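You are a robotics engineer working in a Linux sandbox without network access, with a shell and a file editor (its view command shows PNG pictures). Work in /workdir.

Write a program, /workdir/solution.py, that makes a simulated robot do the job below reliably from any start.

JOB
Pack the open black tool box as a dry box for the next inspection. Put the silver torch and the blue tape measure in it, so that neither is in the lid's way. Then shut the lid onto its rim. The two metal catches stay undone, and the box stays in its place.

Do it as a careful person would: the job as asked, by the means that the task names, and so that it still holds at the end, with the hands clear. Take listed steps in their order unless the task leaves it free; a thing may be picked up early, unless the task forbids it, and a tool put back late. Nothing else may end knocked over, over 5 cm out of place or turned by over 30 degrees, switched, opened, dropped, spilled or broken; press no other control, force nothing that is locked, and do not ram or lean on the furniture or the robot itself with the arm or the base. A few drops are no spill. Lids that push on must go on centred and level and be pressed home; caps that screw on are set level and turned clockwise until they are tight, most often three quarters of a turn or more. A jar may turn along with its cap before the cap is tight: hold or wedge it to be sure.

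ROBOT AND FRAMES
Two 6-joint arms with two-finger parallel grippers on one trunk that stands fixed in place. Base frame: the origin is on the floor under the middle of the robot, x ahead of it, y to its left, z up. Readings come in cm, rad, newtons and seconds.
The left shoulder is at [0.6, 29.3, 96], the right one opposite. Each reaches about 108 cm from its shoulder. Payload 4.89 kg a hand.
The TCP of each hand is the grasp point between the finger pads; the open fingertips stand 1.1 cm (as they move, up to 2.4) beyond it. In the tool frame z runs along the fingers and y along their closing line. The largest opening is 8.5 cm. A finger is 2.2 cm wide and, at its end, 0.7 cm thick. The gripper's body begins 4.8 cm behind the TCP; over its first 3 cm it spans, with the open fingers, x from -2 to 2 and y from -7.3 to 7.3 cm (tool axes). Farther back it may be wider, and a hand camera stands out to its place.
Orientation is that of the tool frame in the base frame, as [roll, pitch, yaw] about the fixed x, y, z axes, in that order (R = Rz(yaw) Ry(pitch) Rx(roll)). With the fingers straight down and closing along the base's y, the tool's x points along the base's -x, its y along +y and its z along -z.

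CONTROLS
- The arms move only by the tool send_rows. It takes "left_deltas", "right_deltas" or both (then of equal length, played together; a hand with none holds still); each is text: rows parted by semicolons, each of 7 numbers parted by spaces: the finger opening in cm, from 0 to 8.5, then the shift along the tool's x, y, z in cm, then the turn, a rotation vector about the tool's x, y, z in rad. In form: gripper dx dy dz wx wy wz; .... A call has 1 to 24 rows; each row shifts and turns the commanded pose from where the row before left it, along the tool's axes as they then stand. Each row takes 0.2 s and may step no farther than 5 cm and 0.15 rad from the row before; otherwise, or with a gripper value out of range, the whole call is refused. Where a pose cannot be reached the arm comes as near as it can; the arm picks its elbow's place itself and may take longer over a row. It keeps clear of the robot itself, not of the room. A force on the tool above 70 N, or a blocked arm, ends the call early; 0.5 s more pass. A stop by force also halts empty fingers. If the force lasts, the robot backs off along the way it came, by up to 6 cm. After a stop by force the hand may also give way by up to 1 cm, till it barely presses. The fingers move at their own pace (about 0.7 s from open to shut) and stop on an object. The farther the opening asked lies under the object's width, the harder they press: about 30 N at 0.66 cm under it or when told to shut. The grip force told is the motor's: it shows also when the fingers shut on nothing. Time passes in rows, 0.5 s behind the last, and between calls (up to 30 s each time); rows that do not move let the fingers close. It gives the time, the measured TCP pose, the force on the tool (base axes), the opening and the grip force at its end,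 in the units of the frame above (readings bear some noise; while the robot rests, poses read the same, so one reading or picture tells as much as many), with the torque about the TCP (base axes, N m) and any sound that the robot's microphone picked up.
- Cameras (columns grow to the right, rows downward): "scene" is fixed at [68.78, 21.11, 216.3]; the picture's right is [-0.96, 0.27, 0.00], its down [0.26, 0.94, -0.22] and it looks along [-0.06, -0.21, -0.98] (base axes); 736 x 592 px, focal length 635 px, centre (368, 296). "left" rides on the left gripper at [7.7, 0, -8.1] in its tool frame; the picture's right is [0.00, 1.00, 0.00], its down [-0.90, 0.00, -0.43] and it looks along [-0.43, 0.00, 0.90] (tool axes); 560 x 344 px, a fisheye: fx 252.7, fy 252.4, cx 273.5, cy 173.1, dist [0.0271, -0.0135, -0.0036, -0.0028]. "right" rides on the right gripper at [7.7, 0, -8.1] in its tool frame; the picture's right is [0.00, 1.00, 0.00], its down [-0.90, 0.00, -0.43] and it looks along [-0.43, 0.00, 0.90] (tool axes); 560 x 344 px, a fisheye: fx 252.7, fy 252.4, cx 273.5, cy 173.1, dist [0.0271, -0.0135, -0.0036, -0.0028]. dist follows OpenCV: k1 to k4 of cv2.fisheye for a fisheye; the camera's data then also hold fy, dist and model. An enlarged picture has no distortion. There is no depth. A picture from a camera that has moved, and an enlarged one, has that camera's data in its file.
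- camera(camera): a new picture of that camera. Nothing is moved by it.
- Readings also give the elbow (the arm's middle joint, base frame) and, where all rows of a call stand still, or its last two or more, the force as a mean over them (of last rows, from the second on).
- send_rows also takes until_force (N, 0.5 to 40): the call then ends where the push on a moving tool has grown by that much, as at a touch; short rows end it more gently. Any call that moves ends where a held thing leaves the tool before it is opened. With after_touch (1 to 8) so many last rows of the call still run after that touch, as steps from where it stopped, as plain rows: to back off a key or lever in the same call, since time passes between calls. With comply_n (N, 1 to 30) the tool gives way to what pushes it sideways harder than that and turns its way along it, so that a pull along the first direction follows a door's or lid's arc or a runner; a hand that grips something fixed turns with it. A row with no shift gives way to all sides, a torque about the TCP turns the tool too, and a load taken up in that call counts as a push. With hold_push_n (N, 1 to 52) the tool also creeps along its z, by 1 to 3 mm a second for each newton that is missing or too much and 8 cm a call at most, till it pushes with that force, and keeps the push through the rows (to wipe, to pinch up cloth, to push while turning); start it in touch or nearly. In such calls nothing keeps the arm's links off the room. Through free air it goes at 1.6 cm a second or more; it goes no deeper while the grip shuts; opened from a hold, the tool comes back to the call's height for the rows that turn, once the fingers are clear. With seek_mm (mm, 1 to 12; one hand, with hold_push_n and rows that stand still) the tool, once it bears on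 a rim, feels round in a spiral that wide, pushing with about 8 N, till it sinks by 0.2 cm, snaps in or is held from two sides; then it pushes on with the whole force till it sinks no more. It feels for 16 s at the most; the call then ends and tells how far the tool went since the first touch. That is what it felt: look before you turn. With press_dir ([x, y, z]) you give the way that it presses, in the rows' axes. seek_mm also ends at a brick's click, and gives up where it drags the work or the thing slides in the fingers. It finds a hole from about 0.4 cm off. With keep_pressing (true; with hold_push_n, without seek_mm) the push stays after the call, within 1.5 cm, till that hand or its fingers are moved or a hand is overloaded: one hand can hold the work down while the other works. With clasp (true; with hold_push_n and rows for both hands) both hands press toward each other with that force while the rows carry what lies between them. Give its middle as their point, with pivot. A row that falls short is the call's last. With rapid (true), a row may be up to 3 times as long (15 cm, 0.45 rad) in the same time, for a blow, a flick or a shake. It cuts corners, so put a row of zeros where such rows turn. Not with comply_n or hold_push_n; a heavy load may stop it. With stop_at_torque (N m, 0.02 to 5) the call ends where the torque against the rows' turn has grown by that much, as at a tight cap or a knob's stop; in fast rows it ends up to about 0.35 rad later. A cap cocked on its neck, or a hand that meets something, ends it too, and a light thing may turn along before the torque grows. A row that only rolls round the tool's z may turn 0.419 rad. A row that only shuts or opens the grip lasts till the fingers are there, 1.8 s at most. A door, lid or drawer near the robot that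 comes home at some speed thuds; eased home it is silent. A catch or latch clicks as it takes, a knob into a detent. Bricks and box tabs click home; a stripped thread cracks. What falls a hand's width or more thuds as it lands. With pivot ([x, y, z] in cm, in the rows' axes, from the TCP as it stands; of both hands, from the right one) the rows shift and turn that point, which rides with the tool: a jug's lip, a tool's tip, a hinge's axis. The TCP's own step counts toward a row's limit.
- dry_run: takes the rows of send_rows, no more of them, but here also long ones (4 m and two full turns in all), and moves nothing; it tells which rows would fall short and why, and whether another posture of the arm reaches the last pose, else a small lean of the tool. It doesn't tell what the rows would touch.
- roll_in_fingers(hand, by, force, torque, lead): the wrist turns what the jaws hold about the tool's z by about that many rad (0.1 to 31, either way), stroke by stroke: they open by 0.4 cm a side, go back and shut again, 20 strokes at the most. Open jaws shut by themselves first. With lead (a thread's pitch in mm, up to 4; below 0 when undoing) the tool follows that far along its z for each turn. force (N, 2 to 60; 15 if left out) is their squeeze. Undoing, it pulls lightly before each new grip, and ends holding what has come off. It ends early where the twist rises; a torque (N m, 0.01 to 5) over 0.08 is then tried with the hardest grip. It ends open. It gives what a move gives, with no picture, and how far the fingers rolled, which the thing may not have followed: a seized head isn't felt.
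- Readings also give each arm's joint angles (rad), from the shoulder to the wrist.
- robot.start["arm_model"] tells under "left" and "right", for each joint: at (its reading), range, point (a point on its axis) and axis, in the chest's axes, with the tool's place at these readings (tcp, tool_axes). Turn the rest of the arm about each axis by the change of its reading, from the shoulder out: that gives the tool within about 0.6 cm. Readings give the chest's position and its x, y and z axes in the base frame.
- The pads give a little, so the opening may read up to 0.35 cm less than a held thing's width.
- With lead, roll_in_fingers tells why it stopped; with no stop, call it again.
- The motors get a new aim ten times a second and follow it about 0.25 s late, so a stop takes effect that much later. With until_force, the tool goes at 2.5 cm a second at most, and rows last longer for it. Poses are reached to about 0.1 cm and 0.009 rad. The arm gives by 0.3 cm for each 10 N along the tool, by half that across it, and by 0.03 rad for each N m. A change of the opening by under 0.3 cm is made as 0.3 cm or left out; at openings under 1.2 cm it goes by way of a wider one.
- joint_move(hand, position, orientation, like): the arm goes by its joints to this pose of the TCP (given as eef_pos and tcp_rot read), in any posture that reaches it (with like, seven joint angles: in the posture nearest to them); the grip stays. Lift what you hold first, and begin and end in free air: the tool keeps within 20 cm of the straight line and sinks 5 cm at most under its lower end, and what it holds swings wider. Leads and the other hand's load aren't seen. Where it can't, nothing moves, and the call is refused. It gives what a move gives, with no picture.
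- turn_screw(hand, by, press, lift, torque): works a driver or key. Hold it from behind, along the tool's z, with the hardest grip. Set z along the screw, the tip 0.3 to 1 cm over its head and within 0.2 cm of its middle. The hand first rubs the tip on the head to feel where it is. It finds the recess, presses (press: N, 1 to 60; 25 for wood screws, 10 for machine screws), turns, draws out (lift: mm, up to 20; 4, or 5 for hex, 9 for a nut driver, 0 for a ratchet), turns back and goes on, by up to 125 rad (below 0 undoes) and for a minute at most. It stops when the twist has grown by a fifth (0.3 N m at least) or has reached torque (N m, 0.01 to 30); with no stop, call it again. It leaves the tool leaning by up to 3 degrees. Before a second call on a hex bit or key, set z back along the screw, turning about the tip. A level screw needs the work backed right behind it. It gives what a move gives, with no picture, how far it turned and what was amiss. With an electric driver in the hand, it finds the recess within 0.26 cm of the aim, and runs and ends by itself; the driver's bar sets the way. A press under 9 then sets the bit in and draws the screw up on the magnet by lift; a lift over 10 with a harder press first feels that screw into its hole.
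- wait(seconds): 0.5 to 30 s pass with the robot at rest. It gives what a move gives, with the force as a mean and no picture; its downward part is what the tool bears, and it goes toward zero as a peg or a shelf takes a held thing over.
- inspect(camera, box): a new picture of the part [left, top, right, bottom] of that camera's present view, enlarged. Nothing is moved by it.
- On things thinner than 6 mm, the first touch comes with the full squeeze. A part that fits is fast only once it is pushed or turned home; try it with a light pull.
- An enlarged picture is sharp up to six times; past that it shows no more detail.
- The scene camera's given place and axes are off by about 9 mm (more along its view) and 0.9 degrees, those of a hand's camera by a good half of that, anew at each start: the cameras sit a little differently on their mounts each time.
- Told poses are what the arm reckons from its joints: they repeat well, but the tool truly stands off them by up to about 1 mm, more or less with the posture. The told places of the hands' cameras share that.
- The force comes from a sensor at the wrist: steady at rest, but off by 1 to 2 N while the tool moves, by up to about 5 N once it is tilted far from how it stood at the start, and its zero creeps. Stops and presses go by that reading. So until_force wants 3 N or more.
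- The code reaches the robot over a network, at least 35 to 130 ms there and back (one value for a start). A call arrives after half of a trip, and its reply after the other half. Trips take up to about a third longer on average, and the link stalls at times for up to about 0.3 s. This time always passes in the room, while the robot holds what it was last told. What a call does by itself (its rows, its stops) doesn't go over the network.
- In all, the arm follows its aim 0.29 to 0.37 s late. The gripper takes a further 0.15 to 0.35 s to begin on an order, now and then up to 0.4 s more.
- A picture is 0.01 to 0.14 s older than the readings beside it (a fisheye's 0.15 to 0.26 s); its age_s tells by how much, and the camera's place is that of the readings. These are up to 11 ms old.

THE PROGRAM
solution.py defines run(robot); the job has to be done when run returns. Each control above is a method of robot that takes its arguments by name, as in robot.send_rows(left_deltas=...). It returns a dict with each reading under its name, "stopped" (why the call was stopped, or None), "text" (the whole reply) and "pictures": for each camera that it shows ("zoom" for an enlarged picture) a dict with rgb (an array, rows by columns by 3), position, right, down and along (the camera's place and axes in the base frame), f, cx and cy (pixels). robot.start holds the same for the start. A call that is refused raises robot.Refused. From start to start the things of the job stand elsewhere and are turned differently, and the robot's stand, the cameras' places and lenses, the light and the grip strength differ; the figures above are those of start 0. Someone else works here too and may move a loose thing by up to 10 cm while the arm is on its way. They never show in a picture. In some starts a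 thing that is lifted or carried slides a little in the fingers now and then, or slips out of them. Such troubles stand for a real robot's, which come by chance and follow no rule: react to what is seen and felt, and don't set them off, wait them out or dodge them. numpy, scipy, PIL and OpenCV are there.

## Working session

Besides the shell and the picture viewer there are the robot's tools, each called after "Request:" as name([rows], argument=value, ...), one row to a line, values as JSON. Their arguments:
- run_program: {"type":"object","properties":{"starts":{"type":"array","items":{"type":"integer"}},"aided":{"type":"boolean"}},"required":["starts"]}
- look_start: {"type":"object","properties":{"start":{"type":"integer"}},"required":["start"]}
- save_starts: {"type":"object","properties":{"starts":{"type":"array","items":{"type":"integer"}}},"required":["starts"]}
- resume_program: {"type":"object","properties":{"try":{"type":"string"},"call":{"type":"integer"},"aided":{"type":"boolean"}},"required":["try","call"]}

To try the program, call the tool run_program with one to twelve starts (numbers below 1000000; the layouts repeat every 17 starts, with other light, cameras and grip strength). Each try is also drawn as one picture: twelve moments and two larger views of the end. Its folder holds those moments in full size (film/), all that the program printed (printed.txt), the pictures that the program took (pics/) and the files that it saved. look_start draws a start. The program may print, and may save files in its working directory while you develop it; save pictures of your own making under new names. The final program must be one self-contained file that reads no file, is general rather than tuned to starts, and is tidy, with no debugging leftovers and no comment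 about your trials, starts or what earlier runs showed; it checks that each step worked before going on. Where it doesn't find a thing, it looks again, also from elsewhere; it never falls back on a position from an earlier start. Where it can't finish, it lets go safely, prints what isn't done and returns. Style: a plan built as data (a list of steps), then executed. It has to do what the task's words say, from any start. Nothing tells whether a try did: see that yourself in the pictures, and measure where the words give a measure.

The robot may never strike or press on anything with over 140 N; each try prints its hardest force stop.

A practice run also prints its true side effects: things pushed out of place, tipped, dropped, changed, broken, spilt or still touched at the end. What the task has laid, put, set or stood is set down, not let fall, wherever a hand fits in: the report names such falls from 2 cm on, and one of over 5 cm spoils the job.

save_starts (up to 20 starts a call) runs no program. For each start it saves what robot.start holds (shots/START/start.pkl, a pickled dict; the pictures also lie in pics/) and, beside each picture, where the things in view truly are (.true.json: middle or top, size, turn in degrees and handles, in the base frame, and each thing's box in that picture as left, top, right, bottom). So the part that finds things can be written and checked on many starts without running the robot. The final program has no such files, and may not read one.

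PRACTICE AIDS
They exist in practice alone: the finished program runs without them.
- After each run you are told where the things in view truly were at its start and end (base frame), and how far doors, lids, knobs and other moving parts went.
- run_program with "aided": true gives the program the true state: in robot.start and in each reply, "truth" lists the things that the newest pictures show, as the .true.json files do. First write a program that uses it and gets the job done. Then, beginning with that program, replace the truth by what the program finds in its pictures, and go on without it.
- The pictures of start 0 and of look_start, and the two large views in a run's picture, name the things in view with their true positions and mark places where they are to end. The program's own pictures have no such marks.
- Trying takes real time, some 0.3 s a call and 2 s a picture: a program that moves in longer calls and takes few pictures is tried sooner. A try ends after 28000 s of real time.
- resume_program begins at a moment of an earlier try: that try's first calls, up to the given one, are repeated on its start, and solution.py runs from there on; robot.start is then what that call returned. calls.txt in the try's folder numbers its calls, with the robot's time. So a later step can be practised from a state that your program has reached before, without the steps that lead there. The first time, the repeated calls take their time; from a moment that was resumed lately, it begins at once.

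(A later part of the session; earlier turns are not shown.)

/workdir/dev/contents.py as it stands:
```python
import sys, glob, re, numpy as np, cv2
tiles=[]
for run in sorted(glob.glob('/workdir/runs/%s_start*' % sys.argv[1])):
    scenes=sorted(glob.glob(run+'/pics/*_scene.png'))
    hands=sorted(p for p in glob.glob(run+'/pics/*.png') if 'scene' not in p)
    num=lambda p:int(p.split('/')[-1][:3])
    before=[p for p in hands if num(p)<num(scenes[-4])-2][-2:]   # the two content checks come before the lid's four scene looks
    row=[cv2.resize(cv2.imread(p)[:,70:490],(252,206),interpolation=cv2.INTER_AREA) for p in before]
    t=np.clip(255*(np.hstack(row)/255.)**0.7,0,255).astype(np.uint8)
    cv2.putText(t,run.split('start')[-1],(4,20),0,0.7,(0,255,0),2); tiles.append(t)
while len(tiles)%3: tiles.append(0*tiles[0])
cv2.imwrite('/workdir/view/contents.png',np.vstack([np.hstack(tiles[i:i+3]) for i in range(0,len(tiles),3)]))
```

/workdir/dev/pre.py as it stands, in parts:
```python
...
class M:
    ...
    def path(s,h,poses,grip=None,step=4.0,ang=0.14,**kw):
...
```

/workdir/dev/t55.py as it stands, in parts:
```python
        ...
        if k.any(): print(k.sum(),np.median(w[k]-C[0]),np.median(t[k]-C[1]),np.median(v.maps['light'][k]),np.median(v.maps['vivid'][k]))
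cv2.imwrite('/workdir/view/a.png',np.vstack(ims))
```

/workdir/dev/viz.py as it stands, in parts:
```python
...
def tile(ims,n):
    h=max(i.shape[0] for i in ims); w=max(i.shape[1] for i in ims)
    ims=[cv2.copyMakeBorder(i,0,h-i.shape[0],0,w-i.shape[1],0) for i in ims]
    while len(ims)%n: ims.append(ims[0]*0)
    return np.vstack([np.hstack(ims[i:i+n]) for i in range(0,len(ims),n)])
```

Request:
run_program(starts=[522,523,524,525,526,527,528,529,530,531,532,533])

```text
start 522: the program ran to its end; ended at 267 s after 118 calls; force stops 0; side effects: none; picture: runs/047_start522/film.png
truly, at the start (base frame, cm): torch middle [64.3, -44.8, 95.2], turned 1.0 degrees; tool box middle [59.7, 7.3, 99.1], turned -86.0 degrees; tape measure middle [63.0, 37.2, 96.3], turned 118.0 degrees; tool box lid middle [77.6, 8.5, 114.8], turned to 105.0 degrees (shut 0.0, open 105.0); right tool box catch middle [47.4, -4.8, 101.4], turned to 90.0 degrees (shut 0.0, open 90.0); left tool box catch middle [45.9, 17.6, 101.4], turned to 90.0 degrees (shut 0.0, open 90.0)
truly, at the end (base frame, cm): tool box middle [59.7, 7.3, 99.1], turned -86.0 degrees; tool box lid middle [59.8, 7.3, 109.8], turned to -0.0 degrees (shut 0.0, open 105.0)
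truly, parts that move: tool box lid turns from 0 (shut) to 105 (open) degrees: 105 at the start, -0 to 105 on the way, -0 at the end; right tool box catch turns from 0 (shut) to 90 (open) degrees: 90 at the start, 90 to 90 on the way, 90 at the end; left tool box catch turns from 0 (shut) to 90 (open) degrees: 90 at the start, 90 to 90 on the way, 90 at the end; kitchen scale tare button slides from 0 (shut) to 2 (open) mm: -0 at the start, -0 to -0 on the way, -0 at the end; camera box dust flap turns from 0 (shut) to 140 (open) degrees: 88.8 at the start, 88.8 to 88.8 on the way, 88.8 at the end; camera box inner flap turns from 0 (shut) to 150 (open) degrees: 93 at the start, 93 to 93 on the way, 93 at the end; camera box end flap turns from 0 (shut) to 160 (open) degrees: 90 at the start, 90 to 90 on the way, 90 at the end; recorder power button slides from 0 (shut) to 2 (open) mm: -0 at the start, -0 to -0 on the way, -0 at the end
Done: find and measure the open box.
Done: find the torch and the tape measure.
Done: put the first of the two into the box.
Done: put the second into the box.
Done: see that both lie inside, under the rim.
Done: shut the lid onto its rim.
Done: take the hands clear.

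start 523: the program ran to its end; ended at 286 s after 124 calls; force stops 0; side effects: none; picture: runs/047_start523/film.png
truly, at the start (base frame, cm): torch middle [63.7, -46.5, 95.2], turned 7.0 degrees; tool box middle [69.7, -1.3, 99.1], turned -96.0 degrees; tape measure middle [65.9, 26.7, 96.3], turned -69.0 degrees; tool box lid middle [87.6, -3.2, 114.8], turned to 105.0 degrees (shut 0.0, open 105.0); right tool box catch middle [55.5, -11.0, 101.4], turned to 90.0 degrees (shut 0.0, open 90.0); left tool box catch middle [57.9, 11.3, 101.4], turned to 90.0 degrees (shut 0.0, open 90.0)
truly, at the end (base frame, cm): tool box middle [69.7, -1.3, 99.1], turned -96.0 degrees; tool box lid middle [69.8, -1.3, 109.8], turned to -0.0 degrees (shut 0.0, open 105.0)
truly, parts that move: tool box lid turns from 0 (shut) to 105 (open) degrees: 105 at the start, -0 to 105 on the way, -0 at the end; right tool box catch turns from 0 (shut) to 90 (open) degrees: 90 at the start, 90 to 90 on the way, 90 at the end; left tool box catch turns from 0 (shut) to 90 (open) degrees: 90 at the start, 90 to 90 on the way, 90 at the end; kitchen scale tare button slides from 0 (shut) to 2 (open) mm: -0 at the start, -0 to -0 on the way, -0 at the end; recorder power button slides from 0 (shut) to 2 (open) mm: -0 at the start, -0 to -0 on the way, -0 at the end; record button slides from 0 (shut) to 2 (open) mm: -0 at the start, -0 to -0 on the way, -0 at the end; camera box inner flap turns from 0 (shut) to 150 (open) degrees: 93 at the start, 93 to 93 on the way, 93 at the end; camera box dust flap turns from 0 (shut) to 140 (open) degrees: 88.8 at the start, 88.8 to 88.8 on the way, 88.8 at the end
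Done: find and measure the open box.
Done: find the torch and the tape measure.
Done: put the first of the two into the box.
Done: put the second into the box.
Done: see that both lie inside, under the rim.
Done: shut the lid onto its rim.
Done: take the hands clear.

start 524: the program ran to its end; ended at 331 s after 143 calls; force stops 0; side effects: none; picture: runs/047_start524/film.png
truly, at the start (base frame, cm): torch middle [59.3, -40.4, 95.2], turned 178.0 degrees; tool box middle [70.3, 1.2, 99.1], turned -75.0 degrees; tape measure middle [53.6, 36.0, 96.3], turned -59.0 degrees; tool box lid middle [87.7, 5.8, 114.8], turned to 105.0 degrees (shut 0.0, open 105.0); right tool box catch middle [60.5, -13.0, 101.4], turned to 90.0 degrees (shut 0.0, open 90.0); left tool box catch middle [54.8, 8.7, 101.4], turned to 90.0 degrees (shut 0.0, open 90.0)
truly, at the end (base frame, cm): tool box middle [70.3, 1.2, 99.1], turned -75.0 degrees; tool box lid middle [70.4, 1.2, 109.8], turned to -0.0 degrees (shut 0.0, open 105.0)
truly, parts that move: tool box lid turns from 0 (shut) to 105 (open) degrees: 105 at the start, -0 to 105 on the way, -0 at the end; right tool box catch turns from 0 (shut) to 90 (open) degrees: 90 at the start, 90 to 90 on the way, 90 at the end; left tool box catch turns from 0 (shut) to 90 (open) degrees: 90 at the start, 90 to 90 on the way, 90 at the end; kitchen scale tare button slides from 0 (shut) to 2 (open) mm: -0 at the start, -0 to -0 on the way, -0 at the end; recorder power button slides from 0 (shut) to 2 (open) mm: -0 at the start, -0 to -0 on the way, -0 at the end; camera box inner flap turns from 0 (shut) to 150 (open) degrees: 93 at the start, 93 to 93 on the way, 93 at the end; record button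 slides from 0 (shut) to 2 (open) mm: -0 at the start, -0 to -0 on the way, -0 at the end; camera box dust flap turns from 0 (shut) to 140 (open) degrees: 88.8 at the start, 88.8 to 88.8 on the way, 88.8 at the end
Done: find and measure the open box.
Done: find the torch and the tape measure.
The torch has slipped out of the fingers.
Done: put the first of the two into the box.
Done: put the second into the box.
Done: see that both lie inside, under the rim.
Done: shut the lid onto its rim.
Done: take the hands clear.

start 525: the program ran to its end; ended at 310 s after 135 calls; force stops 0; side effects: none; picture: runs/047_start525/film.png
truly, at the start (base frame, cm): torch middle [72.1, -25.3, 95.2], turned -171.0 degrees; tool box middle [75.3, 1.9, 99.1], turned -94.0 degrees; tape measure middle [59.2, 41.4, 96.3], turned 50.0 degrees; tool box lid middle [93.2, 0.8, 114.8], turned to 105.0 degrees (shut 0.0, open 105.0); right tool box catch middle [61.6, -8.5, 101.4], turned to 90.0 degrees (shut 0.0, open 90.0)
truly, at the end (base frame, cm): tool box middle [75.3, 1.9, 99.1], turned -94.0 degrees; tool box lid middle [75.4, 1.9, 109.8], turned to -0.0 degrees (shut 0.0, open 105.0)
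truly, parts that move: tool box lid turns from 0 (shut) to 105 (open) degrees: 105 at the start, -0 to 105 on the way, -0 at the end; right tool box catch turns from 0 (shut) to 90 (open) degrees: 90 at the start, 90 to 90 on the way, 90 at the end; left tool box catch turns from 0 (shut) to 90 (open) degrees: 90 at the start, 90 to 90 on the way, 90 at the end; kitchen scale tare button slides from 0 (shut) to 2 (open) mm: -0 at the start, -0 to -0 on the way, -0 at the end; long carton flap turns from 0 (shut) to 150 (open) degrees: 104.9 at the start, 104.9 to 104.9 on the way, 104.9 at the end; stick tip section slides from 0 (shut) to 218 (open) mm: 0 at the start, 0 to 0 on the way, 0 at the end
Done: find and measure the open box.
Done: find the torch and the tape measure.
Done: put the first of the two into the box.
Done: put the second into the box.
Done: see that both lie inside, under the rim.
Done: shut the lid onto its rim.
Done: take the hands clear.

start 526: the program ran to its end; ended at 292 s after 123 calls; force stops 0; side effects: none; picture: runs/047_start526/film.png
truly, at the start (base frame, cm): torch middle [72.7, -29.2, 95.2], turned 81.0 degrees; tool box middle [67.8, 2.9, 99.1], turned -7.0 degrees; tape measure middle [74.0, 29.6, 96.3], turned 139.0 degrees; tool box lid middle [70.0, 20.7, 114.8], turned to 105.0 degrees (shut 0.0, open 105.0); left tool box catch middle [55.0, -8.7, 101.4], turned to 90.0 degrees (shut 0.0, open 90.0)
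truly, at the end (base frame, cm): tool box middle [67.7, 3.6, 99.1], turned -7.0 degrees; tool box lid middle [67.7, 3.6, 109.8], turned to -0.0 degrees (shut 0.0, open 105.0)
truly, parts that move: tool box lid turns from 0 (shut) to 105 (open) degrees: 105 at the start, -0 to 105 on the way, -0 at the end; left tool box catch turns from 0 (shut) to 90 (open) degrees: 90 at the start, 90 to 90 on the way, 90 at the end; right tool box catch turns from 0 (shut) to 90 (open) degrees: 90 at the start, 90 to 90 on the way, 90 at the end; kitchen scale tare button slides from 0 (shut) to 2 (open) mm: -0 at the start, -0 to -0 on the way, -0 at the end; camera box dust flap turns from 0 (shut) to 140 (open) degrees: 88.8 at the start, 88.8 to 88.8 on the way, 88.8 at the end; recorder power button slides from 0 (shut) to 2 (open) mm: -0 at the start, -0 to -0 on the way, -0 at the end; camera box inner flap turns from 0 (shut) to 150 (open) degrees: 93 at the start, 93 to 93 on the way, 93 at the end; camera box end flap turns from 0 (shut) to 160 (open) degrees: 90 at the start, 90 to 90 on the way, 90 at the end
Done: find and measure the open box.
Done: find the torch and the tape measure.
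Done: put the first of the two into the box.
Done: put the second into the box.
Done: see that both lie inside, under the rim.
Done: shut the lid onto its rim.
Done: take the hands clear.

start 527: the program ran to its end; ended at 300 s after 125 calls; force stops 0; side effects: none; picture: runs/047_start527/film.png
truly, at the start (base frame, cm): torch middle [71.0, -37.2, 95.2], turned 143.0 degrees; tool box middle [72.6, -3.0, 99.1], turned -88.0 degrees; tape measure middle [61.6, 36.6, 96.3], turned -46.0 degrees; tool box lid middle [90.6, -2.4, 114.8], turned to 105.0 degrees (shut 0.0, open 105.0); right tool box catch middle [59.9, -14.7, 101.4], turned to 90.0 degrees (shut 0.0, open 90.0); left tool box catch middle [59.2, 7.7, 101.4], turned to 90.0 degrees (shut 0.0, open 90.0)
truly, at the end (base frame, cm): torch middle [73.2, -9.0, 95.6], turned 121.0 degrees; tool box middle [72.6, -3.0, 99.1], turned -88.0 degrees; tape measure middle [74.5, 6.2, 96.7], turned -43.0 degrees; tool box lid middle [72.7, -3.0, 109.8], turned to -0.0 degrees (shut 0.0, open 105.0)
truly, parts that move: tool box lid turns from 0 (shut) to 105 (open) degrees: 105 at the start, -0 to 105 on the way, -0 at the end; right tool box catch turns from 0 (shut) to 90 (open) degrees: 90 at the start, 90 to 90 on the way, 90 at the end; left tool box catch turns from 0 (shut) to 90 (open) degrees: 90 at the start, 90 to 90 on the way, 90 at the end; kitchen scale tare button slides from 0 (shut) to 2 (open) mm: -0 at the start, -0 to -0 on the way, -0 at the end; camera box inner flap turns from 0 (shut) to 150 (open) degrees: 93 at the start, 93 to 93 on the way, 93 at the end; camera box dust flap turns from 0 (shut) to 140 (open) degrees: 88.8 at the start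, 88.8 to 88.8 on the way, 88.8 at the end; recorder power button slides from 0 (shut) to 2 (open) mm: -0 at the start, -0 to -0 on the way, -0 at the end; camera box end flap turns from 0 (shut) to 160 (open) degrees: 90 at the start, 90 to 90 on the way, 90 at the end
Done: find and measure the open box.
Done: find the torch and the tape measure.
Done: put the first of the two into the box.
Done: put the second into the box.
Done: see that both lie inside, under the rim.
Done: shut the lid onto its rim.
Done: take the hands clear.

start 528: the program ran to its end; ended at 302 s after 125 calls; force stops 0; side effects: none; picture: runs/047_start528/film.png
truly, at the start (base frame, cm): torch middle [64.4, -51.8, 95.2], turned 121.0 degrees; tool box middle [67.5, -8.1, 99.1], turned -14.0 degrees; tape measure middle [72.2, 28.1, 96.3], turned 34.0 degrees; tool box lid middle [71.8, 9.4, 114.8], turned to 105.0 degrees (shut 0.0, open 105.0); left tool box catch middle [53.5, -18.2, 101.4], turned to 90.0 degrees (shut 0.0, open 90.0)
truly, at the end (base frame, cm): tool box middle [67.5, -8.1, 99.1], turned -14.0 degrees; tape measure middle [56.5, -2.7, 96.7], turned -89.0 degrees; tool box lid middle [67.5, -8.0, 109.8], turned to -0.0 degrees (shut 0.0, open 105.0)
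truly, parts that move: tool box lid turns from 0 (shut) to 105 (open) degrees: 105 at the start, -0 to 105 on the way, -0 at the end; left tool box catch turns from 0 (shut) to 90 (open) degrees: 90 at the start, 90 to 90 on the way, 90 at the end; right tool box catch turns from 0 (shut) to 90 (open) degrees: 90 at the start, 90 to 90 on the way, 90 at the end; kitchen scale tare button slides from 0 (shut) to 2 (open) mm: -0 at the start, -0 to -0 on the way, -0 at the end; recorder power button slides from 0 (shut) to 2 (open) mm: -0 at the start, -0 to -0 on the way, -0 at the end; camera box dust flap turns from 0 (shut) to 140 (open) degrees: 88.8 at the start, 88.8 to 88.8 on the way, 88.8 at the end; camera box inner flap turns from 0 (shut) to 150 (open) degrees: 93 at the start, 93 to 93 on the way, 93 at the end; camera box end flap turns from 0 (shut) to 160 (open) degrees: 90 at the start, 90 to 90 on the way, 90 at the end
Done: find and measure the open box.
Done: find the torch and the tape measure.
Done: put the first of the two into the box.
Done: put the second into the box.
Done: see that both lie inside, under the rim.
Done: shut the lid onto its rim.
Done: take the hands clear.

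start 529: the program ran to its end; ended at 295 s after 129 calls; force stops 0; side effects: none; picture: runs/047_start529/film.png
truly, at the start (base frame, cm): torch middle [57.8, -48.5, 95.2], turned 63.0 degrees; tool box middle [69.9, 5.8, 99.1], turned -103.0 degrees; tape measure middle [56.8, 43.0, 96.3], turned 88.0 degrees; tool box lid middle [87.4, 1.7, 114.8], turned to 105.0 degrees (shut 0.0, open 105.0); right tool box catch middle [54.6, -2.2, 101.4], turned to 90.0 degrees (shut 0.0, open 90.0)
truly, at the end (base frame, cm): tool box middle [69.9, 5.8, 99.1], turned -103.0 degrees; tool box lid middle [70.0, 5.8, 109.8], turned to -0.0 degrees (shut 0.0, open 105.0)
truly, parts that move: tool box lid turns from 0 (shut) to 105 (open) degrees: 105 at the start, -0 to 105 on the way, -0 at the end; right tool box catch turns from 0 (shut) to 90 (open) degrees: 90 at the start, 90 to 90 on the way, 90 at the end; left tool box catch turns from 0 (shut) to 90 (open) degrees: 90 at the start, 90 to 90 on the way, 90 at the end; kitchen scale tare button slides from 0 (shut) to 2 (open) mm: -0 at the start, -0 to -0 on the way, -0 at the end; camera box dust flap turns from 0 (shut) to 140 (open) degrees: 88.8 at the start, 88.8 to 88.8 on the way, 88.8 at the end; camera box inner flap turns from 0 (shut) to 150 (open) degrees: 93 at the start, 93 to 93 on the way, 93 at the end; recorder power button slides from 0 (shut) to 2 (open) mm: -0 at the start, -0 to -0 on the way, -0 at the end; record button slides from 0 (shut) to 2 (open) mm: -0 at the start, -0 to -0 on the way, -0 at the end
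Done: find and measure the open box.
Done: find the torch and the tape measure.
Done: put the first of the two into the box.
Done: put the second into the box.
Done: see that both lie inside, under the rim.
Done: shut the lid onto its rim.
Done: take the hands clear.

start 530: the program ran to its end; ended at 389 s after 166 calls; force stops 0; side effects: none; picture: runs/047_start530/film.png
truly, at the start (base frame, cm): torch middle [60.5, -24.3, 95.2], turned 19.0 degrees; tool box middle [67.6, 2.0, 99.1], turned -90.0 degrees; tape measure middle [74.3, 31.0, 96.3], turned -65.0 degrees; tool box lid middle [85.6, 2.0, 114.8], turned to 105.0 degrees (shut 0.0, open 105.0); left tool box catch middle [54.5, 13.2, 101.4], turned to 90.0 degrees (shut 0.0, open 90.0); right tool box catch middle [54.5, -9.2, 101.4], turned to 90.0 degrees (shut 0.0, open 90.0)
truly, at the end (base frame, cm): tool box middle [67.6, 2.0, 99.1], turned -90.0 degrees; tool box lid middle [67.7, 2.0, 109.8], turned to -0.0 degrees (shut 0.0, open 105.0)
truly, parts that move: tool box lid turns from 0 (shut) to 105 (open) degrees: 105 at the start, -0 to 105 on the way, -0 at the end; left tool box catch turns from 0 (shut) to 90 (open) degrees: 90 at the start, 90 to 90 on the way, 90 at the end; right tool box catch turns from 0 (shut) to 90 (open) degrees: 90 at the start, 90 to 90 on the way, 90 at the end; kitchen scale tare button slides from 0 (shut) to 2 (open) mm: -0 at the start, -0 to -0 on the way, -0 at the end; long carton flap turns from 0 (shut) to 150 (open) degrees: 104.9 at the start, 104.9 to 104.9 on the way, 104.9 at the end; meter power button slides from 0 (shut) to 2 (open) mm: -0 at the start, -0 to -0 on the way, -0 at the end
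Done: find and measure the open box.
Done: find the torch and the tape measure.
The torch has slipped out of the fingers.
The torch has slipped out of the fingers.
Done: put the first of the two into the box.
Done: put the second into the box.
Done: see that both lie inside, under the rim.
Done: shut the lid onto its rim.
Done: take the hands clear.

start 531: the program ran to its end; ended at 367 s after 149 calls; force stops 0; side effects: none; picture: runs/047_start531/film.png
truly, at the start (base frame, cm): torch middle [74.2, -49.5, 95.2], turned 83.0 degrees; tool box middle [71.8, 7.3, 99.1], turned -174.0 degrees; tape measure middle [70.8, 31.1, 96.3], turned 19.0 degrees; tool box lid middle [73.6, -10.5, 114.8], turned to 105.0 degrees (shut 0.0, open 105.0); right tool box catch middle [59.3, 19.3, 101.4], turned to 90.0 degrees (shut 0.0, open 90.0)
truly, at the end (base frame, cm): tool box middle [71.8, 7.3, 99.1], turned -174.0 degrees; tool box lid middle [71.8, 7.3, 109.8], turned to -0.0 degrees (shut 0.0, open 105.0)
truly, parts that move: tool box lid turns from 0 (shut) to 105 (open) degrees: 105 at the start, -0 to 105 on the way, -0 at the end; right tool box catch turns from 0 (shut) to 90 (open) degrees: 90 at the start, 90 to 90 on the way, 90 at the end; left tool box catch turns from 0 (shut) to 90 (open) degrees: 90 at the start, 90 to 90 on the way, 90 at the end; kitchen scale tare button slides from 0 (shut) to 2 (open) mm: -0 at the start, -0 to -0 on the way, -0 at the end; camera box dust flap turns from 0 (shut) to 140 (open) degrees: 88.8 at the start, 88.8 to 88.8 on the way, 88.8 at the end; camera box inner flap turns from 0 (shut) to 150 (open) degrees: 93 at the start, 93 to 93 on the way, 93 at the end; recorder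 power button slides from 0 (shut) to 2 (open) mm: -0 at the start, -0 to -0 on the way, -0 at the end; camera box end flap turns from 0 (shut) to 160 (open) degrees: 90 at the start, 90 to 90 on the way, 90 at the end
Done: find and measure the open box.
Done: find the torch and the tape measure.
Done: put the first of the two into the box.
Done: put the second into the box.
Done: see that both lie inside, under the rim.
Done: shut the lid onto its rim.
Done: take the hands clear.

start 532: the program ran to its end; ended at 411 s after 169 calls; force stops 0; side effects: none; picture: runs/047_start532/film.png
truly, at the start (base frame, cm): torch middle [64.9, -26.5, 95.2], turned 17.0 degrees; tool box middle [70.0, -4.7, 99.1], turned 7.0 degrees; tape measure middle [74.7, 34.8, 96.3], turned -165.0 degrees; tool box lid middle [67.7, 13.1, 114.8], turned to 105.0 degrees (shut 0.0, open 105.0); left tool box catch middle [60.7, -19.1, 101.4], turned to 90.0 degrees (shut 0.0, open 90.0)
truly, at the end (base frame, cm): torch middle [64.3, -5.1, 95.5], turned 19.0 degrees; tool box middle [70.0, -4.7, 99.1], turned 7.0 degrees; tape measure middle [79.5, -5.3, 96.7], turned 157.0 degrees; tool box lid middle [70.0, -4.6, 109.8], turned to -0.0 degrees (shut 0.0, open 105.0)
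truly, parts that move: tool box lid turns from 0 (shut) to 105 (open) degrees: 105 at the start, -0 to 105 on the way, -0 at the end; left tool box catch turns from 0 (shut) to 90 (open) degrees: 90 at the start, 90 to 90 on the way, 90 at the end; right tool box catch turns from 0 (shut) to 90 (open) degrees: 90 at the start, 90 to 90 on the way, 90 at the end; camera light button slides from 0 (shut) to 2 (open) mm: -0 at the start, -0 to -0 on the way, -0 at the end; long carton flap turns from 0 (shut) to 150 (open) degrees: 104.9 at the start, 104.9 to 104.9 on the way, 104.9 at the end; meter power button slides from 0 (shut) to 2 (open) mm: -0 at the start, -0 to -0 on the way, -0 at the end; kitchen scale tare button slides from 0 (shut) to 2 (open) mm: -0 at the start, -0 to -0 on the way, -0 at the end; camera power button slides from 0 (shut) to 2 (open) mm: -0 at the start, -0 to -0 on the way, -0 at the end
Done: find and measure the open box.
Done: find the torch and the tape measure.
The torch has slipped out of the fingers.
Done: put the first of the two into the box.
Done: put the second into the box.
Done: see that both lie inside, under the rim.
Done: shut the lid onto its rim.
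Done: take the hands clear.

start 533: the program ran to its end; ended at 310 s after 127 calls; force stops 0; side effects: none; picture: runs/047_start533/film.png
truly, at the start (base frame, cm): torch middle [72.9, -45.1, 95.2], turned 146.0 degrees; tool box middle [73.4, -1.1, 99.1], turned -73.0 degrees; tape measure middle [81.5, 28.2, 96.3], turned 5.0 degrees; tool box lid middle [90.5, 4.1, 114.8], turned to 105.0 degrees (shut 0.0, open 105.0); left tool box catch middle [57.5, 5.7, 101.4], turned to 90.0 degrees (shut 0.0, open 90.0)
truly, at the end (base frame, cm): tool box middle [73.4, -1.1, 99.1], turned -73.0 degrees; tool box lid middle [73.4, -1.1, 109.8], turned to -0.0 degrees (shut 0.0, open 105.0)
truly, parts that move: tool box lid turns from 0 (shut) to 105 (open) degrees: 105 at the start, -0 to 105 on the way, -0 at the end; left tool box catch turns from 0 (shut) to 90 (open) degrees: 90 at the start, 90 to 90 on the way, 90 at the end; right tool box catch turns from 0 (shut) to 90 (open) degrees: 90 at the start, 90 to 90 on the way, 90 at the end; kitchen scale tare button slides from 0 (shut) to 2 (open) mm: -0 at the start, -0 to -0 on the way, -0 at the end; recorder power button slides from 0 (shut) to 2 (open) mm: -0 at the start, -0 to -0 on the way, -0 at the end; record button slides from 0 (shut) to 2 (open) mm: -0 at the start, -0 to -0 on the way, -0 at the end; camera box dust flap turns from 0 (shut) to 140 (open) degrees: 88.8 at the start, 88.8 to 88.8 on the way, 88.8 at the end; long carton flap turns from 0 (shut) to 150 (open) degrees: 104.9 at the start, 104.9 to 104.9 on the way, 104.9 at the end
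Done: find and measure the open box.
Done: find the torch and the tape measure.
Done: put the first of the two into the box.
Done: put the second into the box.
Done: see that both lie inside, under the rim.
Done: shut the lid onto its rim.
Done: take the hands clear.
```

```bash
cd /workdir && python dev/contents.py 047; cat runs/047_start526/calls.txt | tail -60 | cut -c1-200
```

```text
64 167.1 s send_rows
65 171.4 s send_rows
66 172.5 s wait
67 172.5 s camera
68 184.7 s send_rows
69 185.8 s wait
70 185.8 s camera
71 188.1 s send_rows
72 192.0 s send_rows
73 196.5 s send_rows
74 201.0 s send_rows
75 205.3 s send_rows
76 206.3 s wait
77 206.4 s camera
78 207.5 s wait
79 207.6 s camera
80 212.2 s send_rows
81 216.0 s send_rows
82 217.7 s send_rows
83 220.8 s send_rows
84 221.9 s wait
85 221.9 s camera
86 224.6 s send_rows
87 225.7 s wait
88 225.7 s camera
89 227.7 s send_rows
90 228.7 s wait
91 228.8 s camera
92 233.3 s send_rows
93 236.6 s send_rows
94 237.7 s wait
95 237.7 s camera
96 238.8 s wait
97 238.9 s camera
98 242.7 s send_rows
99 243.8 s wait
100 243.8 s camera
101 244.9 s wait
102 245.0 s camera
103 247.0 s send_rows
104 252.5 s send_rows
105 258.1 s send_rows
106 262.0 s send_rows
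107 263.7 s send_rows
108 266.0 s send_rows
109 267.1 s wait
110 267.2 s camera
111 268.2 s wait
112 268.3 s camera
113 272.6 s send_rows
114 273.6 s wait
115 273.7 s camera
116 278.3 s send_rows
117 282.6 s send_rows
118 283.7 s wait
119 283.7 s camera
120 284.8 s wait
121 284.9 s camera
122 288.8 s send_rows
123 292.1 s send_rows
```

View /workdir/view/contents.png

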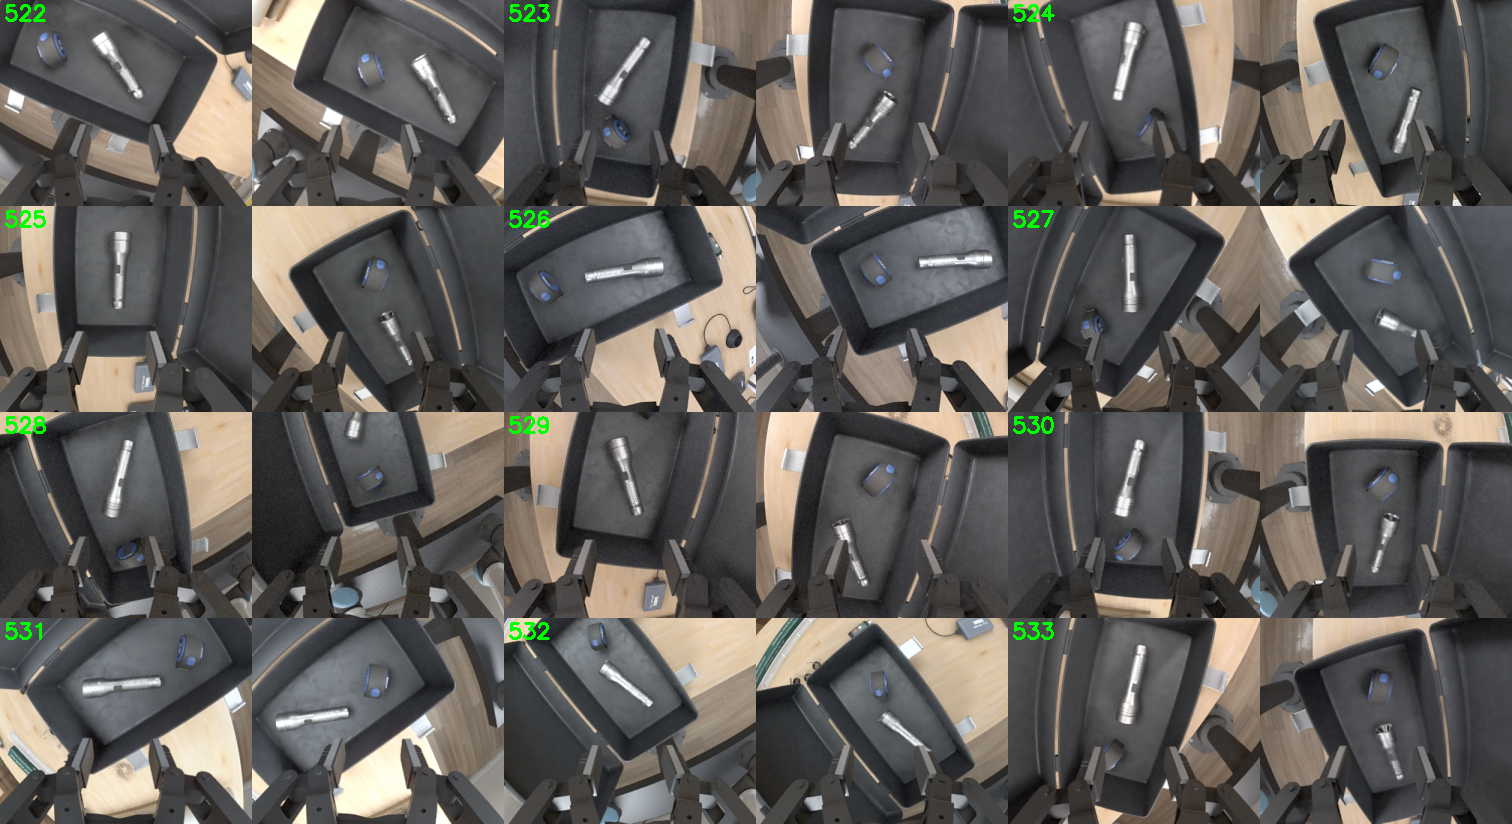

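View /workdir/runs/047_start526/film.png

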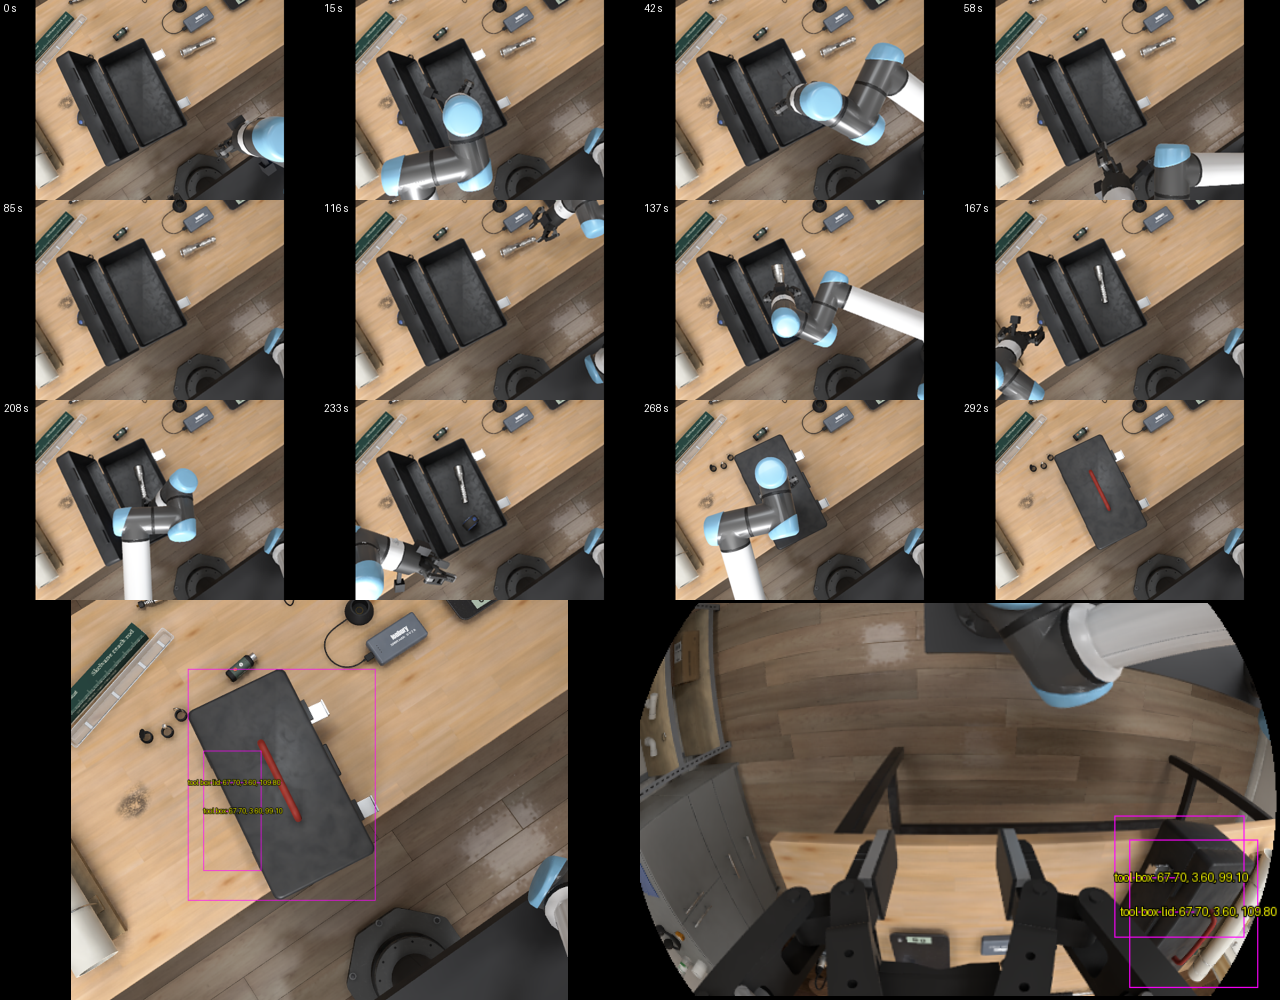

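```bash
cd /workdir && ls runs/047_start526/pics | grep scene.png; python - <<'EOF'
import cv2,glob,numpy as np,sys
sys.path.insert(0,'dev')
from viz import tile
fs=sorted(glob.glob('runs/047_start526/pics/*scene.png'))
ims=[]
for f in fs:
    im=cv2.imread(f)
    ims.append(im)
print(ims[0].shape)
out=[]
for f,im in zip(fs,ims):
    a=cv2.resize(im[100:420,240:500],None,fx=1.4,fy=1.4); cv2.putText(a,f.split('/')[-1],(3,14),0,.5,(0,255,0)); out.append(a)
cv2.imwrite('view/a.png',tile(out,4))
EOF
cat src/55_lid.py
```

```text
000_scene.png
005_scene.png
074_scene.png
104_scene.png
124_scene.png
129_scene.png
140_scene.png
150_scene.png
(592, 736, 3)
# ---------------------------------------------------------------- planning how to shut the lid


@dataclass
class Stretch:
    """Part of a way to shut the lid: tool poses, with the finger opening and the lid's angle at each."""

    kind: str
    poses: np.ndarray
    openings: np.ndarray
    angles: np.ndarray


def straight(kind, a, b, opening, angle):
    poses = between(a, b, 1.5)
    return Stretch(kind, poses, np.full(len(poses), float(opening)), np.full(len(poses), float(angle)))


def handle_way(box, lean, flip, first, last, along):
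    """Pinch the carry handle and follow its arc; `first` and `last` are the hand's pitch about the bar."""
    angles = np.linspace(LID_OPEN, 0, 36)
    pitch = np.linspace(first, last, len(angles))
    axes = turn([1, 0, 0], pitch) @ turn([0, 1, 0], lean) @ np.diag([-1.0, 1, -1]) @ turn(UP, flip)
    opening = BAR_WIDTH + 2.0
    corners = grid([-1.1, 1.1], [-opening / 2 - 0.7, opening / 2 + 0.7], [0])
    room_under = BAR[2] - LID_DEPTH - 0.4 + (corners @ np.swapaxes(axes, -1, -2))[..., 2].min(-1)
    cover = min(1.4, (room_under / -axes[:, 2, 2]).min())
    if cover < 0.8:
        return None
    poses = lid_pose(box, angles) @ frame(BAR + [along, 0, 0] + (cover - fingertip(BAR_WIDTH)) * axes[..., 2], axes)
    outside = shifted(poses[-1], -6 * poses[-1, :3, 2])
    return [straight("reach", shifted(poses[0], -7 * poses[0, :3, 2]), poses[0], opening, LID_OPEN),
            Stretch("pinch", poses[[0, 0]], np.array([opening, 0]), angles[[0, 0]]),
            Stretch("swing", poses[:-3], 0 * angles[:-3], angles[:-3]),
            Stretch("land", poses[-4:], 0 * angles[-4:], angles[-4:]),
            Stretch("release", poses[[-1, -1]], np.array([0, opening]), angles[[-1, -1]]),
            straight("leave", poses[-1], outside, opening, 0)]


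def tab_way(box, lean, flip, first, last):
    """Hook the lid's tab with one finger, pull it past its balance, and let it ride down on the other.

    The pitch is the fingers' angle to the lid's plane, positive from the lid's inner side.
    """
    def hooked(pitch, opening, play):
        """Where the lower fingertip is while the upper one lies behind the tab."""
        z, y = np.array([np.cos(pitch), np.sin(pitch)]), np.array([-np.sin(pitch), np.cos(pitch)])
        return [TAB_FRONT, TAB_TOP] + z * (LID_FRONT - 0.3 - TAB_FRONT) / z[0] + (play - opening) * y

    def bearing(pitch, tip):
        """Where the lower fingertip is while the lid rests on its pad."""
        return tip, min(TAB_UNDER + (tip - TAB_FRONT) * np.tan(pitch), max(tip - LID_FRONT - WALL, 0) * np.tan(pitch))

    def stretch(kind, keys, count):
        keys = np.array(keys)
        part = np.linspace(0, len(keys) - 1, count * (len(keys) - 1) + 1)
        angle, pitch, opening, y, z = (np.interp(part, np.arange(len(keys)), column) for column in keys.T)
        square = turn([1, 0, 0], pitch) @ axes_from(np.array([0.0, 1, 0]), np.array([-1.0, 0, 0]))
        axes = square @ turn([0, 1, 0], lean)
        tip = np.stack([0 * y, y, z], -1) - 1.1 * abs(np.sin(lean)) * square[..., 2]
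        tcp = tip + opening[:, None] / 2 * square[..., 1] - fingertip(opening)[:, None] * axes[..., 2]
        return Stretch(kind, lid_pose(box, angle) @ frame(tcp, axes @ turn(UP, flip)), opening, angle)

    degree, narrow, wide = np.pi / 180, 2.7, 7.5
    under_rim, under_tab = LID_FRONT + 0.8, LID_FRONT - 0.35
    entered = (LID_OPEN, first, 4.0, *hooked(first, 4.0, 1.0))
    behind = (LID_OPEN, first, narrow, *hooked(first, narrow, 0))
    tipping = (70 * degree, 28 * degree, narrow, *hooked(28 * degree, narrow, 0))
    caught = (55 * degree, 22 * degree, narrow, *bearing(22 * degree, under_rim))
    opened = (47 * degree, 18 * degree, wide, *bearing(18 * degree, under_rim))
    low = (13 * degree, last, wide, *bearing(last, under_rim))
    by_tab = (8 * degree, last, wide, *bearing(last, under_tab))
    shut = (0, last, wide, *bearing(last, under_tab))
    free = np.subtract(shut, (0, 0, 0, 0, 0.7))
    hook, land = stretch("hook", [entered, behind], 3), stretch("land", [by_tab, shut, free], 3)
    outside = shifted(land.poses[-1], -4 * land.poses[-1, :3, 2])
    return [straight("reach", shifted(hook.poses[0], -7 * hook.poses[0, :3, 2]), hook.poses[0], 4.0, LID_OPEN),
            hook, stretch("swing", [behind, tipping, caught, opened, low, by_tab], 10), land,
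            straight("leave", land.poses[-1], outside, wide, 0),
            straight("leave", outside, shifted(outside, 8 * UP - 2 * outside[:3, 2]), wide, 0)]


def lid_options():
    """The ways to shut the lid, each as a function, its arguments and how much it is disliked."""
    by_handle = grid(either_way(20, 40, 55), either_way(15, 30), either_way(15, 30), [-2.5, 2.5])
    by_tab = grid(either_way(15, 30, 42), np.radians([35, 45, 55, 62]), np.radians([-12, -22, -32]))
    options = []
    for flip in (0, np.pi):
        for lean, first, last, along in by_handle:
            dislike = 0.3 * lean ** 2 + 0.3 * (first ** 2 + last ** 2) + 0.5 * abs(first - last)
            options.append((handle_way, (lean, flip, first, last, along), dislike))
        for lean, first, last in by_tab:
            dislike = 0.3 + 1.2 * lean ** 2 + 1.5 * (first - 0.8) ** 2 + (last + 0.38) ** 2
            options.append((tab_way, (lean, flip, first, last), dislike))
    return sorted(options, key=lambda option: option[2])


def plan_lid(room, arms):
    """The best hand and way to shut the lid, as the side and a list of stretches; None if there is none."""
    best, best_cost = None, np.inf
    for make, arguments, dislike in lid_options():
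        if dislike >= best_cost:
            break
        way = make(room.box, *arguments)
        if way is None:
            continue
        poses, openings, angles = (np.concatenate([getattr(part, key) for part in way])
                                   for key in ("poses", "openings", "angles"))
        dislike += room.shunned(way[0].poses[-1:])[0]
        for arm in arms.values():
            cost = dislike + room.strain(arm, poses[None], openings, lid=angles, touching=True)[0]
            if cost < best_cost:
                best, best_cost = (arm.side, way), cost
    return best
```

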